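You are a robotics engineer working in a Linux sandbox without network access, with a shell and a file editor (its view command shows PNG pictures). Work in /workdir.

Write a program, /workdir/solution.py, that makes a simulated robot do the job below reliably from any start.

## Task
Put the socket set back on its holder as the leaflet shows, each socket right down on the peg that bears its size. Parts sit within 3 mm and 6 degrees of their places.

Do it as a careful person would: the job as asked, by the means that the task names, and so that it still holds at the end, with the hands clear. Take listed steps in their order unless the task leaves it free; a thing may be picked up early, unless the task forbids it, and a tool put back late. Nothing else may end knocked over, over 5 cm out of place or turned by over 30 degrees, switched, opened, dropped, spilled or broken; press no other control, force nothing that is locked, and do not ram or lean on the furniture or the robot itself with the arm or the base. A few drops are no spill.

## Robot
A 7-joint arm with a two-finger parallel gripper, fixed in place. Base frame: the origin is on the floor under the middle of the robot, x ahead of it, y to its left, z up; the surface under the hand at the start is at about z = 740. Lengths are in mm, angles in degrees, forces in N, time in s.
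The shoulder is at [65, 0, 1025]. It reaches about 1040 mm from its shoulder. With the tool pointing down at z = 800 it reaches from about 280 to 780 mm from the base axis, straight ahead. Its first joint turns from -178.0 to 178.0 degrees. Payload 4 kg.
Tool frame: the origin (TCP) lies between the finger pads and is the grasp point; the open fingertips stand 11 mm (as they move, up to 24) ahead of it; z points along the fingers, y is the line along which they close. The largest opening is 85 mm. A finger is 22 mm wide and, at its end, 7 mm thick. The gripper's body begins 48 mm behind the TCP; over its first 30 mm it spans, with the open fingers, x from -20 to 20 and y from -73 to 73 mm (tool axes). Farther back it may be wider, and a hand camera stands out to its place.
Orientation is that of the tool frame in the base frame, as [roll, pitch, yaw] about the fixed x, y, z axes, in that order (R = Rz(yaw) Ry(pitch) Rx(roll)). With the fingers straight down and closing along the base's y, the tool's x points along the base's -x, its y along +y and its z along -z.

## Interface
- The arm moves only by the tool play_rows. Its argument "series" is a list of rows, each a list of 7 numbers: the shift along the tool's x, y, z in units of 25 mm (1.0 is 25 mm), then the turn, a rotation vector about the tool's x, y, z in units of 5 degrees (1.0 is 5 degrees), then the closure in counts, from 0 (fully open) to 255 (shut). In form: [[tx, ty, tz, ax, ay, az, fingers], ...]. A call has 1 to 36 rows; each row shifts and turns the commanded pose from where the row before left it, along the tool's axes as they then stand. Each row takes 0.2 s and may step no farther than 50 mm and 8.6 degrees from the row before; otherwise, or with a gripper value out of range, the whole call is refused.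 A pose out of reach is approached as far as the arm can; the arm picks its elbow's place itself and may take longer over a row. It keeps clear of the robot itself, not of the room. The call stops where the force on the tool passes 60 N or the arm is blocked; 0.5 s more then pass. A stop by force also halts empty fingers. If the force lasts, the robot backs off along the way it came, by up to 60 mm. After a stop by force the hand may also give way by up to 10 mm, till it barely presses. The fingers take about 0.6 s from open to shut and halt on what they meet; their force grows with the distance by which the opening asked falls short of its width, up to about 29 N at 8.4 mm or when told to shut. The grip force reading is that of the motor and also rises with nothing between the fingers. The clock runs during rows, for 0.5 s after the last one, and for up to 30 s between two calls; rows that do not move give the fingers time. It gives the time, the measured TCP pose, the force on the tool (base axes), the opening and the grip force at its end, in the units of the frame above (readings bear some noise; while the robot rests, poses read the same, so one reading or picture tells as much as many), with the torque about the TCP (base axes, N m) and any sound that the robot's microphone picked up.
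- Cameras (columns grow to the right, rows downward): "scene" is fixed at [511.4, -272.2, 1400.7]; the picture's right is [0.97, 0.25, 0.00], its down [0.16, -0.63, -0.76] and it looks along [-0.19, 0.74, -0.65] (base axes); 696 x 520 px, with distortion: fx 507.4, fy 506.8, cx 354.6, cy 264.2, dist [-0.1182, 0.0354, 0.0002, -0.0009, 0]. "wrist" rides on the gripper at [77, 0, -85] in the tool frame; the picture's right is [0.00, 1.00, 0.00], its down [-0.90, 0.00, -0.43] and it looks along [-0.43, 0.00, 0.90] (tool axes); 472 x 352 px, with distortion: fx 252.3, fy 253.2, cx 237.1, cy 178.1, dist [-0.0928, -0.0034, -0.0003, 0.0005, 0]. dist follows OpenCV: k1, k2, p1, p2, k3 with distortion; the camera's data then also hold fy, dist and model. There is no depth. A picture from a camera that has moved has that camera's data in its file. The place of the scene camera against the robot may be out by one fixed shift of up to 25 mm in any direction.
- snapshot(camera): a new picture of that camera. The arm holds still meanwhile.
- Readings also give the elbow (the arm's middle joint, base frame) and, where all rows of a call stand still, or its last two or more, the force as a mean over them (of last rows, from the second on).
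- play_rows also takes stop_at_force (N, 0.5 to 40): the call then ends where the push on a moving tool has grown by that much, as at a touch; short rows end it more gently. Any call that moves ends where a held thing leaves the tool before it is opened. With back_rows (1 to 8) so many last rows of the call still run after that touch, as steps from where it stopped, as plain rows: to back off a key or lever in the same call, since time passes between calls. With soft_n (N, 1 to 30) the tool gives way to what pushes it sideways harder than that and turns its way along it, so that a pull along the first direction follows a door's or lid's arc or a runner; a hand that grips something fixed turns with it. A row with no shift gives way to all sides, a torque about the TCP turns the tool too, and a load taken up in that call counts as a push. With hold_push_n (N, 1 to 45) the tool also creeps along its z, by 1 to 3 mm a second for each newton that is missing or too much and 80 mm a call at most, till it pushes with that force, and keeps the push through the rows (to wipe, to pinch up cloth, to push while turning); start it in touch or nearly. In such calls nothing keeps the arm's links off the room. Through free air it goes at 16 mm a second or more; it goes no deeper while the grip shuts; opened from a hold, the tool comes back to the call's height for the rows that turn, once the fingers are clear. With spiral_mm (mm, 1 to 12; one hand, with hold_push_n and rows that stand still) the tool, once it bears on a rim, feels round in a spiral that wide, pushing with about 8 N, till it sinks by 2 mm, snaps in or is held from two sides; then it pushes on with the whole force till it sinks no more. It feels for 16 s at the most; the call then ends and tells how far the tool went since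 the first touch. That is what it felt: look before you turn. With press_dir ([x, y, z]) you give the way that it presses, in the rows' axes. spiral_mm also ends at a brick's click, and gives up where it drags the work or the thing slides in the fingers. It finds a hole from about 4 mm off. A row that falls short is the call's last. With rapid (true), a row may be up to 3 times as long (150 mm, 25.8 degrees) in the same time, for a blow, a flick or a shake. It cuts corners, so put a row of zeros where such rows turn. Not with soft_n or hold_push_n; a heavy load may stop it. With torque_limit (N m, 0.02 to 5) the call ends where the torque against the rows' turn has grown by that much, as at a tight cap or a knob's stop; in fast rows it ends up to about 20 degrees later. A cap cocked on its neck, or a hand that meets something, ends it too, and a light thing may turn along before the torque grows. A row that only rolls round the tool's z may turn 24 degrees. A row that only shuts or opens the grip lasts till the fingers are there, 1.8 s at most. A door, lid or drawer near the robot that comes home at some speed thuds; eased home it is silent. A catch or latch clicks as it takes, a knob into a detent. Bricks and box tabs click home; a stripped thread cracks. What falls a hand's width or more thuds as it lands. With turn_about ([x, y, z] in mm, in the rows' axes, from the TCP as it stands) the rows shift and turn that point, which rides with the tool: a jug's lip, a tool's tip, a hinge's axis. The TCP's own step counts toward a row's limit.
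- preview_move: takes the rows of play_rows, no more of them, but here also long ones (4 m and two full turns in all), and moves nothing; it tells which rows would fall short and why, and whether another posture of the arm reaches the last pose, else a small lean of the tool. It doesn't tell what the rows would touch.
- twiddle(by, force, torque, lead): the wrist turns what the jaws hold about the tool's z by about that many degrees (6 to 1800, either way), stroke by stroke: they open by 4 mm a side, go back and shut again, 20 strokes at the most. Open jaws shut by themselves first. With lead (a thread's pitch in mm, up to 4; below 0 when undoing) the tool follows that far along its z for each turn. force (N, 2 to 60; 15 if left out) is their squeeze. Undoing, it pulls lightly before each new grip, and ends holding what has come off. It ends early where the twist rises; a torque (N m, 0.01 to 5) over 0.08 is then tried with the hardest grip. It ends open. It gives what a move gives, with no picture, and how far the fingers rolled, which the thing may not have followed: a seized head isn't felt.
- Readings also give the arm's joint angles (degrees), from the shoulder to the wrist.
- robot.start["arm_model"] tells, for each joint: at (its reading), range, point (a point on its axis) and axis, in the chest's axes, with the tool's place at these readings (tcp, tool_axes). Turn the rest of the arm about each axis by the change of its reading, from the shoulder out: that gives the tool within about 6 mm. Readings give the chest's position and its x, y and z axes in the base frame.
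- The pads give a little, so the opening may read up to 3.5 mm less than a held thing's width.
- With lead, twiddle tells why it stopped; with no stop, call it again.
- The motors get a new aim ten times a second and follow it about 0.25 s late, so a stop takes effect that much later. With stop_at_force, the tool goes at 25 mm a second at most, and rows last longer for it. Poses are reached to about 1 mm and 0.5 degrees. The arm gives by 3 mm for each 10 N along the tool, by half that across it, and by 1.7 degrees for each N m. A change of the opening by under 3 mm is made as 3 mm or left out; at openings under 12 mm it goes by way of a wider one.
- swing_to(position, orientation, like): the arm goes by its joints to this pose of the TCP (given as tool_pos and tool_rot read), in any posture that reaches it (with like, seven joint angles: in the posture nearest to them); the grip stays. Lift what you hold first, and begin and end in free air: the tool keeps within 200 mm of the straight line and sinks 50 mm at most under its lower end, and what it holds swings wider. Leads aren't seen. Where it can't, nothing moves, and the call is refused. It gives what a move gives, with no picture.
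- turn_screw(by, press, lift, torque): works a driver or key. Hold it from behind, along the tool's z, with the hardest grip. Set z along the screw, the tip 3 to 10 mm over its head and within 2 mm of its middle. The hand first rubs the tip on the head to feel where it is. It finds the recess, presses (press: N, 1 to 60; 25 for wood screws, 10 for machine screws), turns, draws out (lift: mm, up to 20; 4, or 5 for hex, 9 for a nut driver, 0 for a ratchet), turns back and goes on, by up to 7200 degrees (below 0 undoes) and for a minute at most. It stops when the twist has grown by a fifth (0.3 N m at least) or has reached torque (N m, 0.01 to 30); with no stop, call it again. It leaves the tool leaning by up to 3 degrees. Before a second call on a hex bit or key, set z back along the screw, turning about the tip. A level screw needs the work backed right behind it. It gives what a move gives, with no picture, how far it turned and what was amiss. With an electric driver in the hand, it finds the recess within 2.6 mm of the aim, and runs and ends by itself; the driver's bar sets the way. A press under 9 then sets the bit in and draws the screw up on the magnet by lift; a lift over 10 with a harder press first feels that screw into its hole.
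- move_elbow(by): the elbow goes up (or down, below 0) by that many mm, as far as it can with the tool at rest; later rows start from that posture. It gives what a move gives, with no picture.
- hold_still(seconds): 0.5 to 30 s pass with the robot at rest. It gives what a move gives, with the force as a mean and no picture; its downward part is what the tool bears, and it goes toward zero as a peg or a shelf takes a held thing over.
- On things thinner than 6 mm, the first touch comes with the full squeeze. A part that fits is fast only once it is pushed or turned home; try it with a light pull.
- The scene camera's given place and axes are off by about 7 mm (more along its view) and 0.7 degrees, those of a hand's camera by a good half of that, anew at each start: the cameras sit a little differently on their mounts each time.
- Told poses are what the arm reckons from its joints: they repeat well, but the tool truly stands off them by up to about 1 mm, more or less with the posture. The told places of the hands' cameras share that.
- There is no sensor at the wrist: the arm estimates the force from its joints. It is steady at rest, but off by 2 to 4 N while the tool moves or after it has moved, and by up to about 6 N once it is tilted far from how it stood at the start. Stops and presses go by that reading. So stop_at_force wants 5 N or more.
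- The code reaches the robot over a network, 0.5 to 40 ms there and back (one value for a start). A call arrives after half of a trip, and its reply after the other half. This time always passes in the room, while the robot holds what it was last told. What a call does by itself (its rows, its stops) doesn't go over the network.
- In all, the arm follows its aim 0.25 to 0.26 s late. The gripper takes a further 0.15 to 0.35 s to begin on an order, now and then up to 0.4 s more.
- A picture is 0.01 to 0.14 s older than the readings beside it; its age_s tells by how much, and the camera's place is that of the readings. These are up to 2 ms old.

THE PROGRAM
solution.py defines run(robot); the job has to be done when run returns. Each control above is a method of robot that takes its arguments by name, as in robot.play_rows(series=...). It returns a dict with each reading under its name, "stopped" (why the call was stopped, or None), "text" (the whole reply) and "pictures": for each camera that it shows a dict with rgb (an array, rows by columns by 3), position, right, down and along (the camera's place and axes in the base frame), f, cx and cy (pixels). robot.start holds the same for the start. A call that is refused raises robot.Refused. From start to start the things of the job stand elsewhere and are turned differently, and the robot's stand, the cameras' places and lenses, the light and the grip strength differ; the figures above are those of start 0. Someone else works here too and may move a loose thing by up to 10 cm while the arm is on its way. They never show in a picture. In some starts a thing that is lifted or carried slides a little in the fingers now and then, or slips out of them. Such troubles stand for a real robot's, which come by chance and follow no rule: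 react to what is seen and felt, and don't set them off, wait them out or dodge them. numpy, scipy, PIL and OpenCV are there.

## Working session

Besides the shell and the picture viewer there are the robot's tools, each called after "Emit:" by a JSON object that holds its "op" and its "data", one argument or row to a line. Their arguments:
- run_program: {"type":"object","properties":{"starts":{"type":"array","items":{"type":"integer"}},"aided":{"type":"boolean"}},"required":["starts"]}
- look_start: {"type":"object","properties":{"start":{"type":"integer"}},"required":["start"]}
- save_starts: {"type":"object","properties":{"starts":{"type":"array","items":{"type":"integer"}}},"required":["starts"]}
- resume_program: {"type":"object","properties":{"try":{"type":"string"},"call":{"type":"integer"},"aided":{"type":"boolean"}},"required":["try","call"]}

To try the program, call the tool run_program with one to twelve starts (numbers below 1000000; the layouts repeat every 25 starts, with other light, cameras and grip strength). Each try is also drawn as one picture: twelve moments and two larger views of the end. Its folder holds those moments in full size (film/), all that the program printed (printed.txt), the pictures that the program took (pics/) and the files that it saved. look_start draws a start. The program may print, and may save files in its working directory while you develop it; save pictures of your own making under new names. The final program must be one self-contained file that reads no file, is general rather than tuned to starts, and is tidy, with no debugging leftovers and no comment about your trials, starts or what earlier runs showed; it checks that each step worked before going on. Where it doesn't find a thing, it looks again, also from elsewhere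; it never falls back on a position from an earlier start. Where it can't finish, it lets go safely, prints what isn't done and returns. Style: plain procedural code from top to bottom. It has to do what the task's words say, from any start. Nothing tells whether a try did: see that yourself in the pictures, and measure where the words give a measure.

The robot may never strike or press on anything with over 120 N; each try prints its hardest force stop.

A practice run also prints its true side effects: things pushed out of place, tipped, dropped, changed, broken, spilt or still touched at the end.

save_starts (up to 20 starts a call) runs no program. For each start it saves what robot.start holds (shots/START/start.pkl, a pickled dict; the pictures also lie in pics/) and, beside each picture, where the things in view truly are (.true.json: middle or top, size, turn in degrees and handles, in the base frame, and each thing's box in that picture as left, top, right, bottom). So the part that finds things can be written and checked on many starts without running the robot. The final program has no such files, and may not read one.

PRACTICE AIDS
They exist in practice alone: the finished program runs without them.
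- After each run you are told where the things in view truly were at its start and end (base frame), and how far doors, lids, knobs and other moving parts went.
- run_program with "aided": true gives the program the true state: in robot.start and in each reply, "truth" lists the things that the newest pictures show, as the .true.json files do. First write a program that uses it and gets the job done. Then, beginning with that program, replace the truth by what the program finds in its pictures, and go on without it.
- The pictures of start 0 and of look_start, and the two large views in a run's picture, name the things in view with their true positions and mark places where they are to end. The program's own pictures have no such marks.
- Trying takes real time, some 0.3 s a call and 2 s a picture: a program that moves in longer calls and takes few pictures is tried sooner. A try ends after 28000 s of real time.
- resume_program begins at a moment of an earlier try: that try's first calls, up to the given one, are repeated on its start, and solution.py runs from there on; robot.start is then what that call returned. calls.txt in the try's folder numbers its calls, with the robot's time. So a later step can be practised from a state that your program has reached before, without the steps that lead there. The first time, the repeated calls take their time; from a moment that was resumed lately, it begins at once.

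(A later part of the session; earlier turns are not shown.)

Emit:
{"op": "run_program", "data": {
  "starts": [0,2,5,11,12,15,24,13],
  "aided": true
}}

```text
start 0: the program ran to its end; ended at 89 s after 63 calls; force stops 0; side effects: none; picture: runs/011_start0/film.png
truly, at the start (base frame, mm): deep fourteen socket middle [645.0, 275.0, 773.0], turned -45.0 degrees; short fourteen socket middle [543.0, 344.0, 759.0], turned 42.0 degrees; deep eighteen socket middle [99.0, 502.0, 773.0], turned -107.0 degrees; short eighteen socket middle [549.0, 237.0, 759.0], turned 78.0 degrees; deep twenty-one socket middle [602.0, 441.0, 773.0], turned -127.0 degrees; short twenty-one socket middle [428.0, 215.0, 759.0], turned -10.0 degrees; deep twenty-four socket middle [66.0, 555.0, 773.0], turned 64.0 degrees; short twenty-four socket middle [247.0, 645.0, 759.0], turned 38.0 degrees; deep twenty-seven socket middle [187.0, 610.0, 773.0], turned 78.0 degrees; short twenty-seven socket middle [579.0, 123.0, 759.0], turned -61.0 degrees; deep thirty-two socket middle [466.0, 81.0, 773.0], turned 135.0 degrees; short thirty-two socket middle [18.0, 504.0, 759.0], turned 126.0 degrees; tall socket extension middle [144.0, 572.0, 803.0], turned -67.0 degrees; low socket extension middle [358.0, 170.0, 778.0], turned 16.0 degrees; spark plug socket middle [93.0, 700.0, 772.0], turned -151.0 degrees; drive adaptor middle [330.0, 698.0, 760.0], turned 13.0 degrees
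truly, at the end (base frame, mm): deep fourteen socket middle [645.0, 275.0, 773.0], turned -45.0 degrees; short fourteen socket middle [543.0, 344.0, 759.0], turned 42.0 degrees; deep eighteen socket middle [99.0, 502.0, 773.0], turned -107.0 degrees; short eighteen socket middle [549.0, 237.0, 759.0], turned 78.0 degrees; deep twenty-one socket middle [602.0, 441.0, 773.0], turned -127.0 degrees; short twenty-one socket middle [428.0, 215.0, 759.0], turned -10.0 degrees; deep twenty-four socket middle [66.0, 555.0, 773.0], turned 64.0 degrees; short twenty-four socket middle [247.0, 645.0, 759.0], turned 38.0 degrees; deep twenty-seven socket middle [187.0, 610.0, 773.0], turned 78.0 degrees; short twenty-seven socket middle [579.0, 123.0, 759.0], turned -61.0 degrees; deep thirty-two socket middle [466.0, 81.0, 773.0], turned 135.0 degrees; short thirty-two socket middle [18.0, 504.0, 759.0], turned 126.0 degrees; tall socket extension middle [144.0, 572.0, 803.0], turned -67.0 degrees; low socket extension middle [358.0, 170.0, 778.0], turned 16.0 degrees; spark plug socket middle [93.0, 700.0, 772.0], turned -151.0 degrees; drive adaptor middle [330.0, 698.0, 760.0], turned 13.0 degrees
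[ 1.75  1.19  0.47 -0.15 -0.03  0.03] [310.78 594.02 -44.97] 15 0.21 [True, True, True, True]

start 2: the program ran to its end; ended at 90 s after 62 calls; force stops 0; side effects: none; picture: runs/011_start2/film.png
truly, at the start (base frame, mm): deep fourteen socket middle [607.0, 351.0, 773.0], turned 137.0 degrees; short fourteen socket middle [698.0, 443.0, 759.0], turned -125.0 degrees; deep eighteen socket middle [44.0, 550.0, 773.0], turned 157.0 degrees; short eighteen socket middle [456.0, 318.0, 759.0], turned 118.0 degrees; deep twenty-one socket middle [576.0, 409.0, 773.0], turned -180.0 degrees; short twenty-one socket middle [488.0, 263.0, 759.0], turned -16.0 degrees; deep twenty-four socket middle [61.0, 694.0, 773.0], turned -134.0 degrees; short twenty-four socket middle [297.0, 801.0, 759.0], turned 111.0 degrees; deep twenty-seven socket middle [161.0, 642.0, 773.0], turned -42.0 degrees; short twenty-seven socket middle [412.0, 211.0, 759.0], turned -12.0 degrees; deep thirty-two socket middle [463.0, 146.0, 773.0], turned -86.0 degrees; short thirty-two socket middle [-24.0, 627.0, 759.0], turned -19.0 degrees; tall socket extension middle [113.0, 514.0, 803.0], turned -85.0 degrees; low socket extension middle [224.0, 240.0, 778.0], turned 165.0 degrees; spark plug socket middle [283.0, 678.0, 772.0], turned 59.0 degrees; drive adaptor middle [-22.0, 538.0, 760.0], turned 47.0 degrees
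truly, at the end (base frame, mm): deep eighteen socket middle [44.0, 550.0, 773.0], turned 157.0 degrees; short eighteen socket middle [456.0, 318.0, 759.0], turned 118.0 degrees; deep twenty-one socket middle [576.0, 409.0, 773.0], turned -180.0 degrees; short twenty-one socket middle [488.0, 263.0, 759.0], turned -16.0 degrees; deep twenty-four socket middle [61.0, 694.0, 773.0], turned -134.0 degrees; short twenty-four socket middle [297.0, 801.0, 759.0], turned 111.0 degrees; deep twenty-seven socket middle [161.0, 642.0, 773.0], turned -42.0 degrees; short twenty-seven socket middle [412.0, 211.0, 759.0], turned -12.0 degrees; deep thirty-two socket middle [463.0, 146.0, 773.0], turned -86.0 degrees; short thirty-two socket middle [-24.0, 627.0, 759.0], turned -19.0 degrees; tall socket extension middle [113.0, 514.0, 803.0], turned -85.0 degrees; low socket extension middle [224.0, 240.0, 778.0], turned 165.0 degrees; spark plug socket middle [283.0, 678.0, 772.0], turned 59.0 degrees; drive adaptor middle [-22.0, 538.0, 760.0], turned 47.0 degrees; blue ratchet middle [209.0, 374.0, 758.0], turned -46.0 degrees; red spinner middle [144.0, 356.0, 753.0], turned 136.0 degrees
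[-6.9  -8.08  8.93  1.26  0.89 -0.06] [260.22 645.35 -45.26] 7 1.9 [True, True, True, True]

start 5: the program ran to its end; ended at 85 s after 62 calls; force stops 0; side effects: none; picture: runs/011_start5/film.png
truly, at the start (base frame, mm): deep fourteen socket middle [559.0, 330.0, 773.0], turned 97.0 degrees; short fourteen socket middle [665.0, 368.0, 759.0], turned 99.0 degrees; deep eighteen socket middle [83.0, 406.0, 773.0], turned -77.0 degrees; short eighteen socket middle [498.0, 272.0, 759.0], turned -22.0 degrees; deep twenty-one socket middle [567.0, 403.0, 773.0], turned -102.0 degrees; short twenty-one socket middle [369.0, 227.0, 759.0], turned 128.0 degrees; deep twenty-four socket middle [-19.0, 687.0, 773.0], turned 102.0 degrees; short twenty-four socket middle [257.0, 700.0, 759.0], turned -128.0 degrees; deep twenty-seven socket middle [145.0, 613.0, 773.0], turned 36.0 degrees; short twenty-seven socket middle [459.0, 84.0, 759.0], turned -16.0 degrees; deep thirty-two socket middle [340.0, 162.0, 773.0], turned 99.0 degrees; short thirty-two socket middle [47.0, 545.0, 759.0], turned 119.0 degrees; tall socket extension middle [122.0, 534.0, 803.0], turned -79.0 degrees; low socket extension middle [414.0, 179.0, 778.0], turned 112.0 degrees; spark plug socket middle [97.0, 681.0, 772.0], turned -28.0 degrees; drive adaptor middle [354.0, 642.0, 760.0], turned -153.0 degrees
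truly, at the end (base frame, mm): deep fourteen socket middle [559.0, 330.0, 773.0], turned 97.0 degrees; short fourteen socket middle [665.0, 368.0, 759.0], turned 99.0 degrees; deep eighteen socket middle [83.0, 406.0, 773.0], turned -77.0 degrees; short eighteen socket middle [498.0, 272.0, 759.0], turned -22.0 degrees; deep twenty-one socket middle [567.0, 403.0, 773.0], turned -102.0 degrees; short twenty-one socket middle [369.0, 227.0, 759.0], turned 128.0 degrees; deep twenty-four socket middle [-104.0, 637.0, 773.0], turned 108.0 degrees; short twenty-four socket middle [257.0, 700.0, 759.0], turned -128.0 degrees; deep twenty-seven socket middle [145.0, 613.0, 773.0], turned 36.0 degrees; short twenty-seven socket middle [459.0, 84.0, 759.0], turned -16.0 degrees; deep thirty-two socket middle [340.0, 162.0, 773.0], turned 99.0 degrees; short thirty-two socket middle [47.0, 545.0, 759.0], turned 119.0 degrees; tall socket extension middle [122.0, 534.0, 803.0], turned -79.0 degrees; low socket extension middle [414.0, 179.0, 778.0], turned 112.0 degrees; spark plug socket middle [97.0, 681.0, 772.0], turned -28.0 degrees; drive adaptor middle [354.0, 642.0, 760.0], turned -153.0 degrees
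[-1.79 -0.9   0.08  0.04  0.17 -0.05] [275.76 629.35 -45.28] 15 0.26 [True, True, True, True]

start 11: the program ran to its end; ended at 80 s after 62 calls; force stops 0; side effects: none; picture: runs/011_start11/film.png
truly, at the start (base frame, mm): deep fourteen socket middle [633.0, 186.0, 773.0], turned -68.0 degrees; short fourteen socket middle [731.0, 315.0, 759.0], turned -55.0 degrees; deep eighteen socket middle [54.0, 565.0, 773.0], turned 155.0 degrees; short eighteen socket middle [515.0, 238.0, 759.0], turned -34.0 degrees; deep twenty-one socket middle [586.0, 231.0, 773.0], turned -122.0 degrees; short twenty-one socket middle [412.0, 225.0, 759.0], turned 95.0 degrees; deep twenty-four socket middle [125.0, 757.0, 773.0], turned -135.0 degrees; short twenty-four socket middle [300.0, 749.0, 759.0], turned -64.0 degrees; deep twenty-seven socket middle [213.0, 617.0, 773.0], turned -83.0 degrees; short twenty-seven socket middle [556.0, 122.0, 759.0], turned 168.0 degrees; deep thirty-two socket middle [466.0, 116.0, 773.0], turned -41.0 degrees; short thirty-two socket middle [15.0, 614.0, 759.0], turned 21.0 degrees; tall socket extension middle [276.0, 649.0, 803.0], turned -86.0 degrees; low socket extension middle [491.0, 192.0, 778.0], turned 115.0 degrees; spark plug socket middle [160.0, 661.0, 772.0], turned 85.0 degrees; drive adaptor middle [384.0, 665.0, 760.0], turned 53.0 degrees
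truly, at the end (base frame, mm): deep fourteen socket middle [633.0, 186.0, 773.0], turned -68.0 degrees; short fourteen socket middle [731.0, 315.0, 759.0], turned -55.0 degrees; deep eighteen socket middle [54.0, 565.0, 773.0], turned 155.0 degrees; short eighteen socket middle [515.0, 238.0, 759.0], turned -34.0 degrees; deep twenty-one socket middle [586.0, 231.0, 773.0], turned -122.0 degrees; short twenty-one socket middle [412.0, 225.0, 759.0], turned 95.0 degrees; deep twenty-four socket middle [125.0, 757.0, 773.0], turned -135.0 degrees; short twenty-four socket middle [300.0, 749.0, 759.0], turned -64.0 degrees; deep twenty-seven socket middle [213.0, 617.0, 773.0], turned -83.0 degrees; short twenty-seven socket middle [556.0, 122.0, 759.0], turned 168.0 degrees; deep thirty-two socket middle [466.0, 116.0, 773.0], turned -41.0 degrees; short thirty-two socket middle [15.0, 614.0, 759.0], turned 21.0 degrees; tall socket extension middle [276.0, 649.0, 803.0], turned -86.0 degrees; low socket extension middle [491.0, 192.0, 778.0], turned 115.0 degrees; spark plug socket middle [160.0, 661.0, 772.0], turned 85.0 degrees; drive adaptor middle [384.0, 665.0, 760.0], turned 53.0 degrees
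solution.py:227: RuntimeWarning: invalid value encountered in divide
  return (hull + following).T @ cross / (3 * cross.sum()), abs(cross.sum()) / 2
solution.py:227: RuntimeWarning: divide by zero encountered in divide
  return (hull + following).T @ cross / (3 * cross.sum()), abs(cross.sum()) / 2
[ 3.46  3.51  2.58  0.22 -0.05  0.38] [346.2  629.25 -44.96] 15 0.23 [True, True, True, True]

start 12: the program ran to its end; ended at 83 s after 60 calls; force stops 0; side effects: none; picture: runs/011_start12/film.png
truly, at the start (base frame, mm): deep fourteen socket middle [708.0, 157.0, 773.0], turned -151.0 degrees; short fourteen socket middle [823.0, 286.0, 759.0], turned -35.0 degrees; deep eighteen socket middle [186.0, 296.0, 773.0], turned -119.0 degrees; short eighteen socket middle [721.0, 310.0, 759.0], turned -135.0 degrees; deep twenty-one socket middle [757.0, 418.0, 773.0], turned -74.0 degrees; short twenty-one socket middle [545.0, 200.0, 759.0], turned -121.0 degrees; deep twenty-four socket middle [128.0, 595.0, 773.0], turned -20.0 degrees; short twenty-four socket middle [332.0, 639.0, 759.0], turned -137.0 degrees; deep twenty-seven socket middle [262.0, 579.0, 773.0], turned 60.0 degrees; short twenty-seven socket middle [609.0, 60.0, 759.0], turned -64.0 degrees; deep thirty-two socket middle [550.0, 6.0, 773.0], turned 20.0 degrees; short thirty-two socket middle [66.0, 521.0, 759.0], turned -1.0 degrees; tall socket extension middle [327.0, 524.0, 803.0], turned -102.0 degrees; low socket extension middle [677.0, 366.0, 778.0], turned 161.0 degrees; spark plug socket middle [253.0, 692.0, 772.0], turned -56.0 degrees; drive adaptor middle [123.0, 466.0, 760.0], turned 52.0 degrees
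truly, at the end (base frame, mm): deep fourteen socket middle [708.0, 157.0, 773.0], turned -151.0 degrees; short fourteen socket middle [823.0, 286.0, 759.0], turned -35.0 degrees; deep eighteen socket middle [186.0, 296.0, 773.0], turned -119.0 degrees; short eighteen socket middle [721.0, 310.0, 759.0], turned -135.0 degrees; deep twenty-one socket middle [757.0, 418.0, 773.0], turned -74.0 degrees; short twenty-one socket middle [545.0, 200.0, 759.0], turned -121.0 degrees; deep twenty-four socket middle [117.0, 526.0, 773.0], turned -13.0 degrees; short twenty-four socket middle [332.0, 639.0, 759.0], turned -137.0 degrees; deep twenty-seven socket middle [262.0, 579.0, 773.0], turned 60.0 degrees; short twenty-seven socket middle [609.0, 60.0, 759.0], turned -64.0 degrees; deep thirty-two socket middle [550.0, 6.0, 773.0], turned 20.0 degrees; short thirty-two socket middle [66.0, 521.0, 759.0], turned -1.0 degrees; tall socket extension middle [327.0, 524.0, 803.0], turned -102.0 degrees; low socket extension middle [677.0, 366.0, 778.0], turned 161.0 degrees; spark plug socket middle [253.0, 692.0, 772.0], turned -56.0 degrees; drive adaptor middle [123.0, 466.0, 760.0], turned 52.0 degrees
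[-0.97 -2.08 -4.63 -0.3  -0.63  0.65] [379.94 522.15 -44.6 ] 14 0.26 [True, True, True, True]

start 15: the program ran to its end; ended at 77 s after 61 calls; force stops 0; side effects: none; picture: runs/011_start15/film.png
truly, at the start (base frame, mm): deep fourteen socket middle [383.0, -144.0, 773.0], turned 168.0 degrees; short fourteen socket middle [599.0, -66.0, 759.0], turned -1.0 degrees; deep eighteen socket middle [325.0, 435.0, 773.0], turned 84.0 degrees; short eighteen socket middle [535.0, -87.0, 759.0], turned 86.0 degrees; deep twenty-one socket middle [587.0, 3.0, 773.0], turned -29.0 degrees; short twenty-one socket middle [453.0, 1.0, 759.0], turned 95.0 degrees; deep twenty-four socket middle [393.0, 492.0, 773.0], turned -24.0 degrees; short twenty-four socket middle [624.0, 418.0, 759.0], turned 73.0 degrees; deep twenty-seven socket middle [507.0, 434.0, 773.0], turned -105.0 degrees; short twenty-seven socket middle [380.0, -44.0, 759.0], turned -50.0 degrees; deep thirty-two socket middle [286.0, -81.0, 773.0], turned 116.0 degrees; short thirty-two socket middle [328.0, 602.0, 759.0], turned 119.0 degrees; tall socket extension middle [325.0, 371.0, 803.0], turned -130.0 degrees; low socket extension middle [636.0, -134.0, 778.0], turned -122.0 degrees; spark plug socket middle [519.0, 595.0, 772.0], turned 147.0 degrees; drive adaptor middle [525.0, 511.0, 760.0], turned 88.0 degrees
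truly, at the end (base frame, mm): deep fourteen socket middle [383.0, -144.0, 773.0], turned 168.0 degrees; short fourteen socket middle [599.0, -66.0, 759.0], turned -1.0 degrees; deep eighteen socket middle [325.0, 435.0, 773.0], turned 84.0 degrees; short eighteen socket middle [535.0, -87.0, 759.0], turned 86.0 degrees; deep twenty-one socket middle [587.0, 3.0, 773.0], turned -29.0 degrees; short twenty-one socket middle [453.0, 1.0, 759.0], turned 95.0 degrees; deep twenty-four socket middle [430.0, 575.0, 773.0], turned -19.0 degrees; short twenty-four socket middle [624.0, 418.0, 759.0], turned 73.0 degrees; deep twenty-seven socket middle [507.0, 434.0, 773.0], turned -105.0 degrees; short twenty-seven socket middle [380.0, -44.0, 759.0], turned -50.0 degrees; deep thirty-two socket middle [286.0, -81.0, 773.0], turned 116.0 degrees; short thirty-two socket middle [328.0, 602.0, 759.0], turned 119.0 degrees; tall socket extension middle [325.0, 371.0, 803.0], turned -130.0 degrees; low socket extension middle [636.0, -134.0, 778.0], turned -122.0 degrees; spark plug socket middle [519.0, 595.0, 772.0], turned 147.0 degrees; drive adaptor middle [525.0, 511.0, 760.0], turned 88.0 degrees
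[ 0.93  0.19 -5.88  0.48 -0.02 -0.3 ] [591.31 350.34 -90.19] 14 0.2 [True, True, True, True]

start 24: the program ran to its end; ended at 81 s after 61 calls; force stops 0; side effects: none; picture: runs/011_start24/film.png
truly, at the start (base frame, mm): deep fourteen socket middle [722.0, 306.0, 773.0], turned -153.0 degrees; short fourteen socket middle [642.0, 383.0, 759.0], turned 81.0 degrees; deep eighteen socket middle [106.0, 472.0, 773.0], turned 15.0 degrees; short eighteen socket middle [566.0, 333.0, 759.0], turned 144.0 degrees; deep twenty-one socket middle [604.0, 278.0, 773.0], turned 130.0 degrees; short twenty-one socket middle [557.0, 188.0, 759.0], turned 24.0 degrees; deep twenty-four socket middle [112.0, 682.0, 773.0], turned 102.0 degrees; short twenty-four socket middle [398.0, 648.0, 759.0], turned -127.0 degrees; deep twenty-seven socket middle [288.0, 632.0, 773.0], turned 17.0 degrees; short twenty-seven socket middle [637.0, 159.0, 759.0], turned -94.0 degrees; deep thirty-two socket middle [523.0, 68.0, 773.0], turned -122.0 degrees; short thirty-two socket middle [71.0, 541.0, 759.0], turned -161.0 degrees; tall socket extension middle [184.0, 448.0, 803.0], turned -57.0 degrees; low socket extension middle [527.0, 260.0, 778.0], turned -143.0 degrees; spark plug socket middle [185.0, 582.0, 772.0], turned 26.0 degrees; drive adaptor middle [341.0, 836.0, 760.0], turned 147.0 degrees
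truly, at the end (base frame, mm): deep fourteen socket middle [722.0, 306.0, 773.0], turned -153.0 degrees; short fourteen socket middle [642.0, 383.0, 759.0], turned 81.0 degrees; deep eighteen socket middle [106.0, 472.0, 773.0], turned 15.0 degrees; short eighteen socket middle [566.0, 333.0, 759.0], turned 144.0 degrees; deep twenty-one socket middle [604.0, 278.0, 773.0], turned 130.0 degrees; deep twenty-four socket middle [112.0, 682.0, 773.0], turned 102.0 degrees; short twenty-four socket middle [398.0, 648.0, 759.0], turned -127.0 degrees; short twenty-seven socket middle [637.0, 159.0, 759.0], turned -94.0 degrees; deep thirty-two socket middle [523.0, 68.0, 773.0], turned -122.0 degrees; short thirty-two socket middle [71.0, 541.0, 759.0], turned -161.0 degrees; tall socket extension middle [184.0, 448.0, 803.0], turned -57.0 degrees; low socket extension middle [527.0, 260.0, 778.0], turned -143.0 degrees; spark plug socket middle [185.0, 582.0, 772.0], turned 26.0 degrees; blue ratchet middle [319.0, 339.0, 758.0], turned -47.0 degrees; red spinner middle [290.0, 278.0, 753.0], turned 142.0 degrees; duster middle [-82.0, 806.0, 757.0], its own corners [[-227.0, 792.0, 752.0], [-82.0, 653.0, 745.0], [33.0, 766.0, 745.0], [-99.0, 950.0, 745.0]], 34% lying open
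[-0.17  2.72 -0.42 -0.13 -0.02 -0.65] [350.61 630.38 -45.98] 15 0.23 [True, True, True, True]

start 13: the program ran to its end; ended at 81 s after 62 calls; force stops 0; side effects: none; picture: runs/011_start13/film.png
truly, at the start (base frame, mm): deep fourteen socket middle [409.0, -258.0, 773.0], turned -145.0 degrees; short fourteen socket middle [585.0, -256.0, 759.0], turned -81.0 degrees; deep eighteen socket middle [316.0, 308.0, 773.0], turned -119.0 degrees; short eighteen socket middle [405.0, -116.0, 759.0], turned -119.0 degrees; deep twenty-one socket middle [743.0, -137.0, 773.0], turned 180.0 degrees; short twenty-one socket middle [460.0, -97.0, 759.0], turned -158.0 degrees; deep twenty-four socket middle [485.0, 440.0, 773.0], turned -166.0 degrees; short twenty-four socket middle [593.0, 318.0, 759.0], turned 118.0 degrees; deep twenty-seven socket middle [516.0, 327.0, 773.0], turned -127.0 degrees; short twenty-seven socket middle [327.0, -111.0, 759.0], turned 38.0 degrees; deep thirty-two socket middle [376.0, -199.0, 773.0], turned -4.0 degrees; short thirty-two socket middle [360.0, 386.0, 759.0], turned -64.0 degrees; tall socket extension middle [293.0, 209.0, 803.0], turned -129.0 degrees; low socket extension middle [536.0, -224.0, 778.0], turned -93.0 degrees; spark plug socket middle [450.0, 340.0, 772.0], turned 149.0 degrees; drive adaptor middle [421.0, 499.0, 760.0], turned -20.0 degrees
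truly, at the end (base frame, mm): deep fourteen socket middle [409.0, -258.0, 773.0], turned -145.0 degrees; short fourteen socket middle [585.0, -256.0, 759.0], turned -81.0 degrees; deep eighteen socket middle [316.0, 308.0, 773.0], turned -119.0 degrees; short eighteen socket middle [405.0, -116.0, 759.0], turned -119.0 degrees; deep twenty-one socket middle [743.0, -137.0, 773.0], turned 180.0 degrees; short twenty-one socket middle [460.0, -97.0, 759.0], turned -158.0 degrees; deep twenty-four socket middle [485.0, 440.0, 773.0], turned -166.0 degrees; short twenty-four socket middle [593.0, 318.0, 759.0], turned 118.0 degrees; deep twenty-seven socket middle [516.0, 327.0, 773.0], turned -127.0 degrees; short twenty-seven socket middle [327.0, -111.0, 759.0], turned 38.0 degrees; deep thirty-two socket middle [376.0, -199.0, 773.0], turned -4.0 degrees; short thirty-two socket middle [360.0, 386.0, 759.0], turned -64.0 degrees; tall socket extension middle [293.0, 209.0, 803.0], turned -129.0 degrees; low socket extension middle [536.0, -224.0, 778.0], turned -93.0 degrees; spark plug socket middle [450.0, 340.0, 772.0], turned 149.0 degrees; drive adaptor middle [421.0, 499.0, 760.0], turned -20.0 degrees
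solution.py:227: RuntimeWarning: invalid value encountered in divide
  return (hull + following).T @ cross / (3 * cross.sum()), abs(cross.sum()) / 2
solution.py:227: RuntimeWarning: divide by zero encountered in divide
  return (hull + following).T @ cross / (3 * cross.sum()), abs(cross.sum()) / 2
[-4.06  1.94  8.14 -0.1  -0.18 -0.13] [589.84 250.65 -90.09] 14 0.24 [True, True, True, True]
```

```bash
cd /workdir && ls -la . src dev runs && wc -l src/*.py && cat src/00_head.py src/10_geometry.py src/20_pictures.py
```

```text
.:
total 60
drwxr-xr-x  8 agent agent  4096 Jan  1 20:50 .
drwxr-xr-x 22 root  root   4096 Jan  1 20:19 ..
drwxr-xr-x  2 agent agent  4096 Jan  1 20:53 dev
drwxr-xr-x  2 agent agent  4096 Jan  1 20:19 pics
drwxr-xr-x 18 agent agent  4096 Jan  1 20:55 runs
drwxr-xr-x 27 agent agent  4096 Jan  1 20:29 shots
-rw-r--r--  1 agent agent 26227 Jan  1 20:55 solution.py
drwxr-xr-x  2 agent agent  4096 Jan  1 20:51 src
drwxr-xr-x  3 agent agent  4096 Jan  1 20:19 start0

dev:
total 44
drwxr-xr-x 2 agent agent 4096 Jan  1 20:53 .
drwxr-xr-x 8 agent agent 4096 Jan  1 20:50 ..
-rw-r--r-- 1 agent agent 1522 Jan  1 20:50 H.pkl
-rw-r--r-- 1 agent agent 2172 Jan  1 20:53 collect.py
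-rw-r--r-- 1 agent agent  420 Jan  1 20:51 common.py
-rw-r--r-- 1 agent agent 3249 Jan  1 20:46 fit_holder.py
-rw-r--r-- 1 agent agent 1296 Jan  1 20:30 geo.py
-rw-r--r-- 1 agent agent 1035 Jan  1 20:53 lib.py
-rw-r--r-- 1 agent agent 4612 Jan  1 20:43 mv.py
-rw-r--r-- 1 agent agent 1105 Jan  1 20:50 t_holder.py

runs:
total 72
drwxr-xr-x 18 agent agent 4096 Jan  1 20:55 .
drwxr-xr-x  8 agent agent 4096 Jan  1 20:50 ..
drwxr-xr-x  3 agent agent 4096 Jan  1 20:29 003_start3
drwxr-xr-x  4 agent agent 4096 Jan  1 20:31 004_start3
drwxr-xr-x  4 agent agent 4096 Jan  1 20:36 005_start3
drwxr-xr-x  4 agent agent 4096 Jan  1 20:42 006_start3
drwxr-xr-x  4 agent agent 4096 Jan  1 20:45 007_start3
drwxr-xr-x  4 agent agent 4096 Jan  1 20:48 008_start3
drwxr-xr-x  4 agent agent 4096 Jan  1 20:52 009_start21
drwxr-xr-x  4 agent agent 4096 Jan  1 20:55 010_start22
drwxr-xr-x  4 agent agent 4096 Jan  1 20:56 011_start0
drwxr-xr-x  4 agent agent 4096 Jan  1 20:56 011_start11
drwxr-xr-x  4 agent agent 4096 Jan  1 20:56 011_start12
drwxr-xr-x  4 agent agent 4096 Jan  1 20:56 011_start13
drwxr-xr-x  4 agent agent 4096 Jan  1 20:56 011_start15
drwxr-xr-x  4 agent agent 4096 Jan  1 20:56 011_start2
drwxr-xr-x  4 agent agent 4096 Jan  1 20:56 011_start24
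drwxr-xr-x  4 agent agent 4096 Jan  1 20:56 011_start5

src:
total 40
drwxr-xr-x 2 agent agent 4096 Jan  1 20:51 .
drwxr-xr-x 8 agent agent 4096 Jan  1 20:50 ..
-rw-r--r-- 1 agent agent 2374 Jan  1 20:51 00_head.py
-rw-r--r-- 1 agent agent 2520 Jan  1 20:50 10_geometry.py
-rw-r--r-- 1 agent agent 3190 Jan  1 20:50 20_pictures.py
-rw-r--r-- 1 agent agent 4318 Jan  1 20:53 30_holder.py
-rw-r--r-- 1 agent agent 3578 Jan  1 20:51 40_room.py
-rw-r--r-- 1 agent agent 7655 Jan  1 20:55 50_motion.py
   45 src/00_head.py
   73 src/10_geometry.py
   62 src/20_pictures.py
   83 src/30_holder.py
   74 src/40_room.py
  164 src/50_motion.py
  501 total
"""Puts the socket set back on its holder, in the order of the leaflet.

Lengths are in mm and angles in degrees. A pose is (position, rotation matrix) of the tool in the base frame.
The dict `job` carries the robot, its last reading and all that has been found so far.
"""
import functools
import itertools

import cv2
import numpy as np
from scipy.optimize import least_squares, linear_sum_assignment
from scipy.spatial.transform import Rotation

# The arm and the hand.
SHOULDER = np.array([60.0, 0.0, 1025.0])
UPPER_ARM, FOREARM, WRIST_TO_TCP = 421.0, 314.4, 309.5
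CAMERA_AT = np.array([77.0, 0.0, -85.0])
CAMERA_LEAN = 25.5
OPEN, SHUT = 85.0, 0.0

# The holder. Its frame begins at the back left peg; u runs along the rows and v towards the leaflet.
TABLE, PLATE, PEG_HEIGHT = 740.0, 752.0, 10.5
PLATE_U, PLATE_V = (-23.0, 327.0), (-195.5, 35.0)
PEG_U = (0.0, 37.3, 72.45, 109.45, 149.5, 194.3, 243.0, 296.9)
BACK_ROW, FRONT_ROW = 0.0, -66.4
PEGS = np.array([(u, v) for v in (BACK_ROW, FRONT_ROW) for u in PEG_U])
PEG_CORNERS = np.array([(a * half, b * half, z) for a in (-1, 1) for b in (-1, 1)
                        for half, z in ((6.18, 0.0), (6.18, 7.9), (4.18, 10.4))])
CRADLE_BACKS = np.array([(7.5, -131.0), (6.0, -173.3), (269.5, -131.0), (170.5, -173.3)])
CRADLE_WALLS = np.array([(u, v) for ends, sides in (((8, 38), (-109, -153)), ((240, 270), (-115, -147)),
                                                     ((6, 32), (-161, -186)), ((140, 171), (-157, -190)))
                         for u in np.linspace(*ends, 5) for v in sides])

# The leaflet leans back from its lower edge.
LEAFLET_LEAN, LEAFLET_TOP, LEAFLET_WIDTH = 30.0, 1005.0, 420.0

# The upright parts, in the leaflet's order: kind, peg, diameter, height and the width of the hexagon or square on top.
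SIZES = ((14, 22), (18, 26), (21, 30), (24, 34), (27, 38), (32, 44))
PARTS = {name: dict(zip(("kind", "peg", "width", "height", "drive"), figures)) for name, *figures in (
    ("75 mm extension", "extension", 1, 23, 75, 12.5),
    ("125 mm extension", "extension", 0, 23, 125, 12.5),
    *((f"deep {size} socket", "deep", 2 + i, width, 66, size) for i, (size, width) in enumerate(SIZES)),
    ("adaptor", "adaptor", 9, 23, 40, 9.5),
    ("plug socket", "plug", 8, 23, 64, 16),
    *((f"short {size} socket", "short", 10 + i, width, 38, size) for i, (size, width) in enumerate(SIZES)))}


# ---------------------------------------------------------------- geometry

def wrap(angle, period=360.0):
    return (angle + period / 2) % period - period / 2


def heading(angle):
    """The level unit vector (or vectors) at this angle."""
    return np.stack([np.cos(np.radians(angle)), np.sin(np.radians(angle))], -1)


def bearing(vector):
    return np.degrees(np.arctan2(vector[1], vector[0]))


def rot_z(angle):
    c, s = heading(angle)
    return np.array([[c, -s, 0], [s, c, 0], [0, 0, 1]])


def rot_y(angle):
    c, s = heading(angle)
    return np.array([[c, 0, s], [0, 1, 0], [-s, 0, c]])


def at_height(xy, z):
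    xy = np.asarray(xy, float)
    return np.concatenate([xy, np.broadcast_to(np.asarray(z, float)[..., None], xy.shape[:-1] + (1,))], -1)


def from_frame(frame, points):
    """Base x, y of points given in a level frame (x, y, yaw)."""
    return np.asarray(points, float) @ rot_z(frame[2])[:2, :2].T + frame[:2]


def into_frame(frame, points):
    return (np.asarray(points, float)[..., :2] - frame[:2]) @ rot_z(frame[2])[:2, :2]


def hand(yaw, tilt):
    """The tool's rotation: the camera's side faces `yaw`, and the fingers lean that way by `tilt`."""
    return rot_z(yaw) @ rot_y(-tilt) @ np.diag([1.0, -1.0, -1.0])


def yaw_and_tilt(rotation):
    yaw = bearing([-rotation[1, 1], rotation[0, 1]])
    along = rot_z(-yaw) @ rotation[:, 2]
    return yaw, bearing([-along[2], along[0]])


def raised(pose, by):
    return pose[0] + [0, 0, by], pose[1]


def posture(pose):
    """The joint angles that reach a pose with the elbow up."""
    wrist = pose[0] - WRIST_TO_TCP * pose[1][:, 2] - SHOULDER
    bend = np.arccos(np.clip((wrist @ wrist - UPPER_ARM ** 2 - FOREARM ** 2) / (2 * UPPER_ARM * FOREARM), -1, 1))
    turn = bearing(wrist)
    lean = bearing([wrist[2], np.hypot(*wrist[:2])]) - bearing([UPPER_ARM + FOREARM * np.cos(bend),
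                                                                FOREARM * np.sin(bend)])
    rest = (rot_z(turn) @ rot_y(lean + np.degrees(bend))).T @ pose[1] @ rot_z(180)
    return np.array([turn, lean, 0, np.degrees(bend), -bearing(rest[:2, 2]),
                     np.degrees(np.arccos(np.clip(rest[2, 2], -1, 1))), -bearing([-rest[2, 0], rest[2, 1]])])


def joint_room(pose):
    """Degrees to spare at the joint that is nearest to the end of its working range."""
    joints = posture(pose)
    return min(joints[3] - 18, 142 - joints[3], 113 - joints[5], joints[5] - 8, 165 - abs(joints[6]),
               120 - abs(joints[4]))


# ---------------------------------------------------------------- pictures

def prepared(picture):
    """A picture with its camera's axes as a matrix and its pixels as floats."""
    return dict(picture, position=np.asarray(picture["position"], float), pixels=picture["rgb"].astype(np.float32),
                axes=np.array([picture["right"], picture["down"], picture["along"]], float))


def corrected(view, mount):
    """The view of a camera that is off its told place by `mount`: a shift and a turn in its own axes."""
    return dict(view, position=view["position"] + mount[:3] @ view["axes"],
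                axes=Rotation.from_rotvec(mount[3:], degrees=True).as_matrix() @ view["axes"])


def project(view, points):
    """Pixel places of base points; points far outside the field of view land far outside the picture."""
    local = (np.asarray(points) - view["position"]) @ view["axes"].T
    depth = np.maximum(local[..., 2], 1e-3)
    x, y = np.clip(local[..., 0] / depth, -9, 9), np.clip(local[..., 1] / depth, -9, 9)
    k1, k2, p1, p2, k3 = view["dist"]
    r2 = np.minimum(x * x + y * y, 2.2)
    gain = 1 + r2 * (k1 + r2 * (k2 + r2 * k3))
    return np.stack([view["f"] * (x * gain + 2 * p1 * x * y + p2 * (r2 + 2 * x * x)) + view["cx"],
                     view["fy"] * (y * gain + 2 * p2 * x * y + p1 * (r2 + 2 * y * y)) + view["cy"]], -1)


def sight_lines(view, pixels):
    lens = np.array([[view["f"], 0, view["cx"]], [0, view["fy"], view["cy"]], [0, 0, 1]])
    flat = cv2.undistortPointsIter(np.asarray(pixels, float).reshape(-1, 1, 2), lens, np.asarray(view["dist"], float),
                                   None, None, (cv2.TERM_CRITERIA_COUNT, 30, 0)).reshape(-1, 2)
    lines = at_height(flat, 1.0) @ view["axes"]
    return lines / np.linalg.norm(lines, axis=1, keepdims=True)


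def on_level(view, pixels, z):
    """Base x, y where the sight lines through pixels meet the level z."""
    lines = sight_lines(view, pixels)
    return view["position"][:2] + lines[:, :2] * ((z - view["position"][2]) / np.minimum(lines[:, 2:], -1e-3))


def sample(view, image, points, outside=np.nan):
    """The values of an image that belongs to the view, at base points."""
    pixels = project(view, points).astype(np.float32)
    flat = pixels.reshape(-1, 2)
    rows = np.resize(flat, (-(-len(flat) // 1024), 1024, 2))
    values = cv2.remap(image, rows, None, cv2.INTER_LINEAR, borderValue=(outside,) * 4)
    return values.reshape((-1,) + image.shape[2:])[:len(flat)].reshape(pixels.shape[:-1] + image.shape[2:])


def warmth(view, blur=0.6):
    """Red against blue, from -1 to 1: high on yellow and red things, low on blue ones."""
    smooth = cv2.GaussianBlur(view["pixels"], (0, 0), blur)
    return (smooth[..., 0] - smooth[..., 2]) / (smooth[..., 0] + smooth[..., 2] + 10)


def blobs(image, level, zoom=3):
    """Middles and areas, in pixels, of the patches where an image passes a level."""
    mask = cv2.resize(image, None, fx=zoom, fy=zoom, interpolation=cv2.INTER_LINEAR) > level
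    _, _, stats, middles = cv2.connectedComponentsWithStats(mask.astype(np.uint8))
    return (middles[1:] + 0.5) / zoom - 0.5, stats[1:, cv2.CC_STAT_AREA] / zoom ** 2
```

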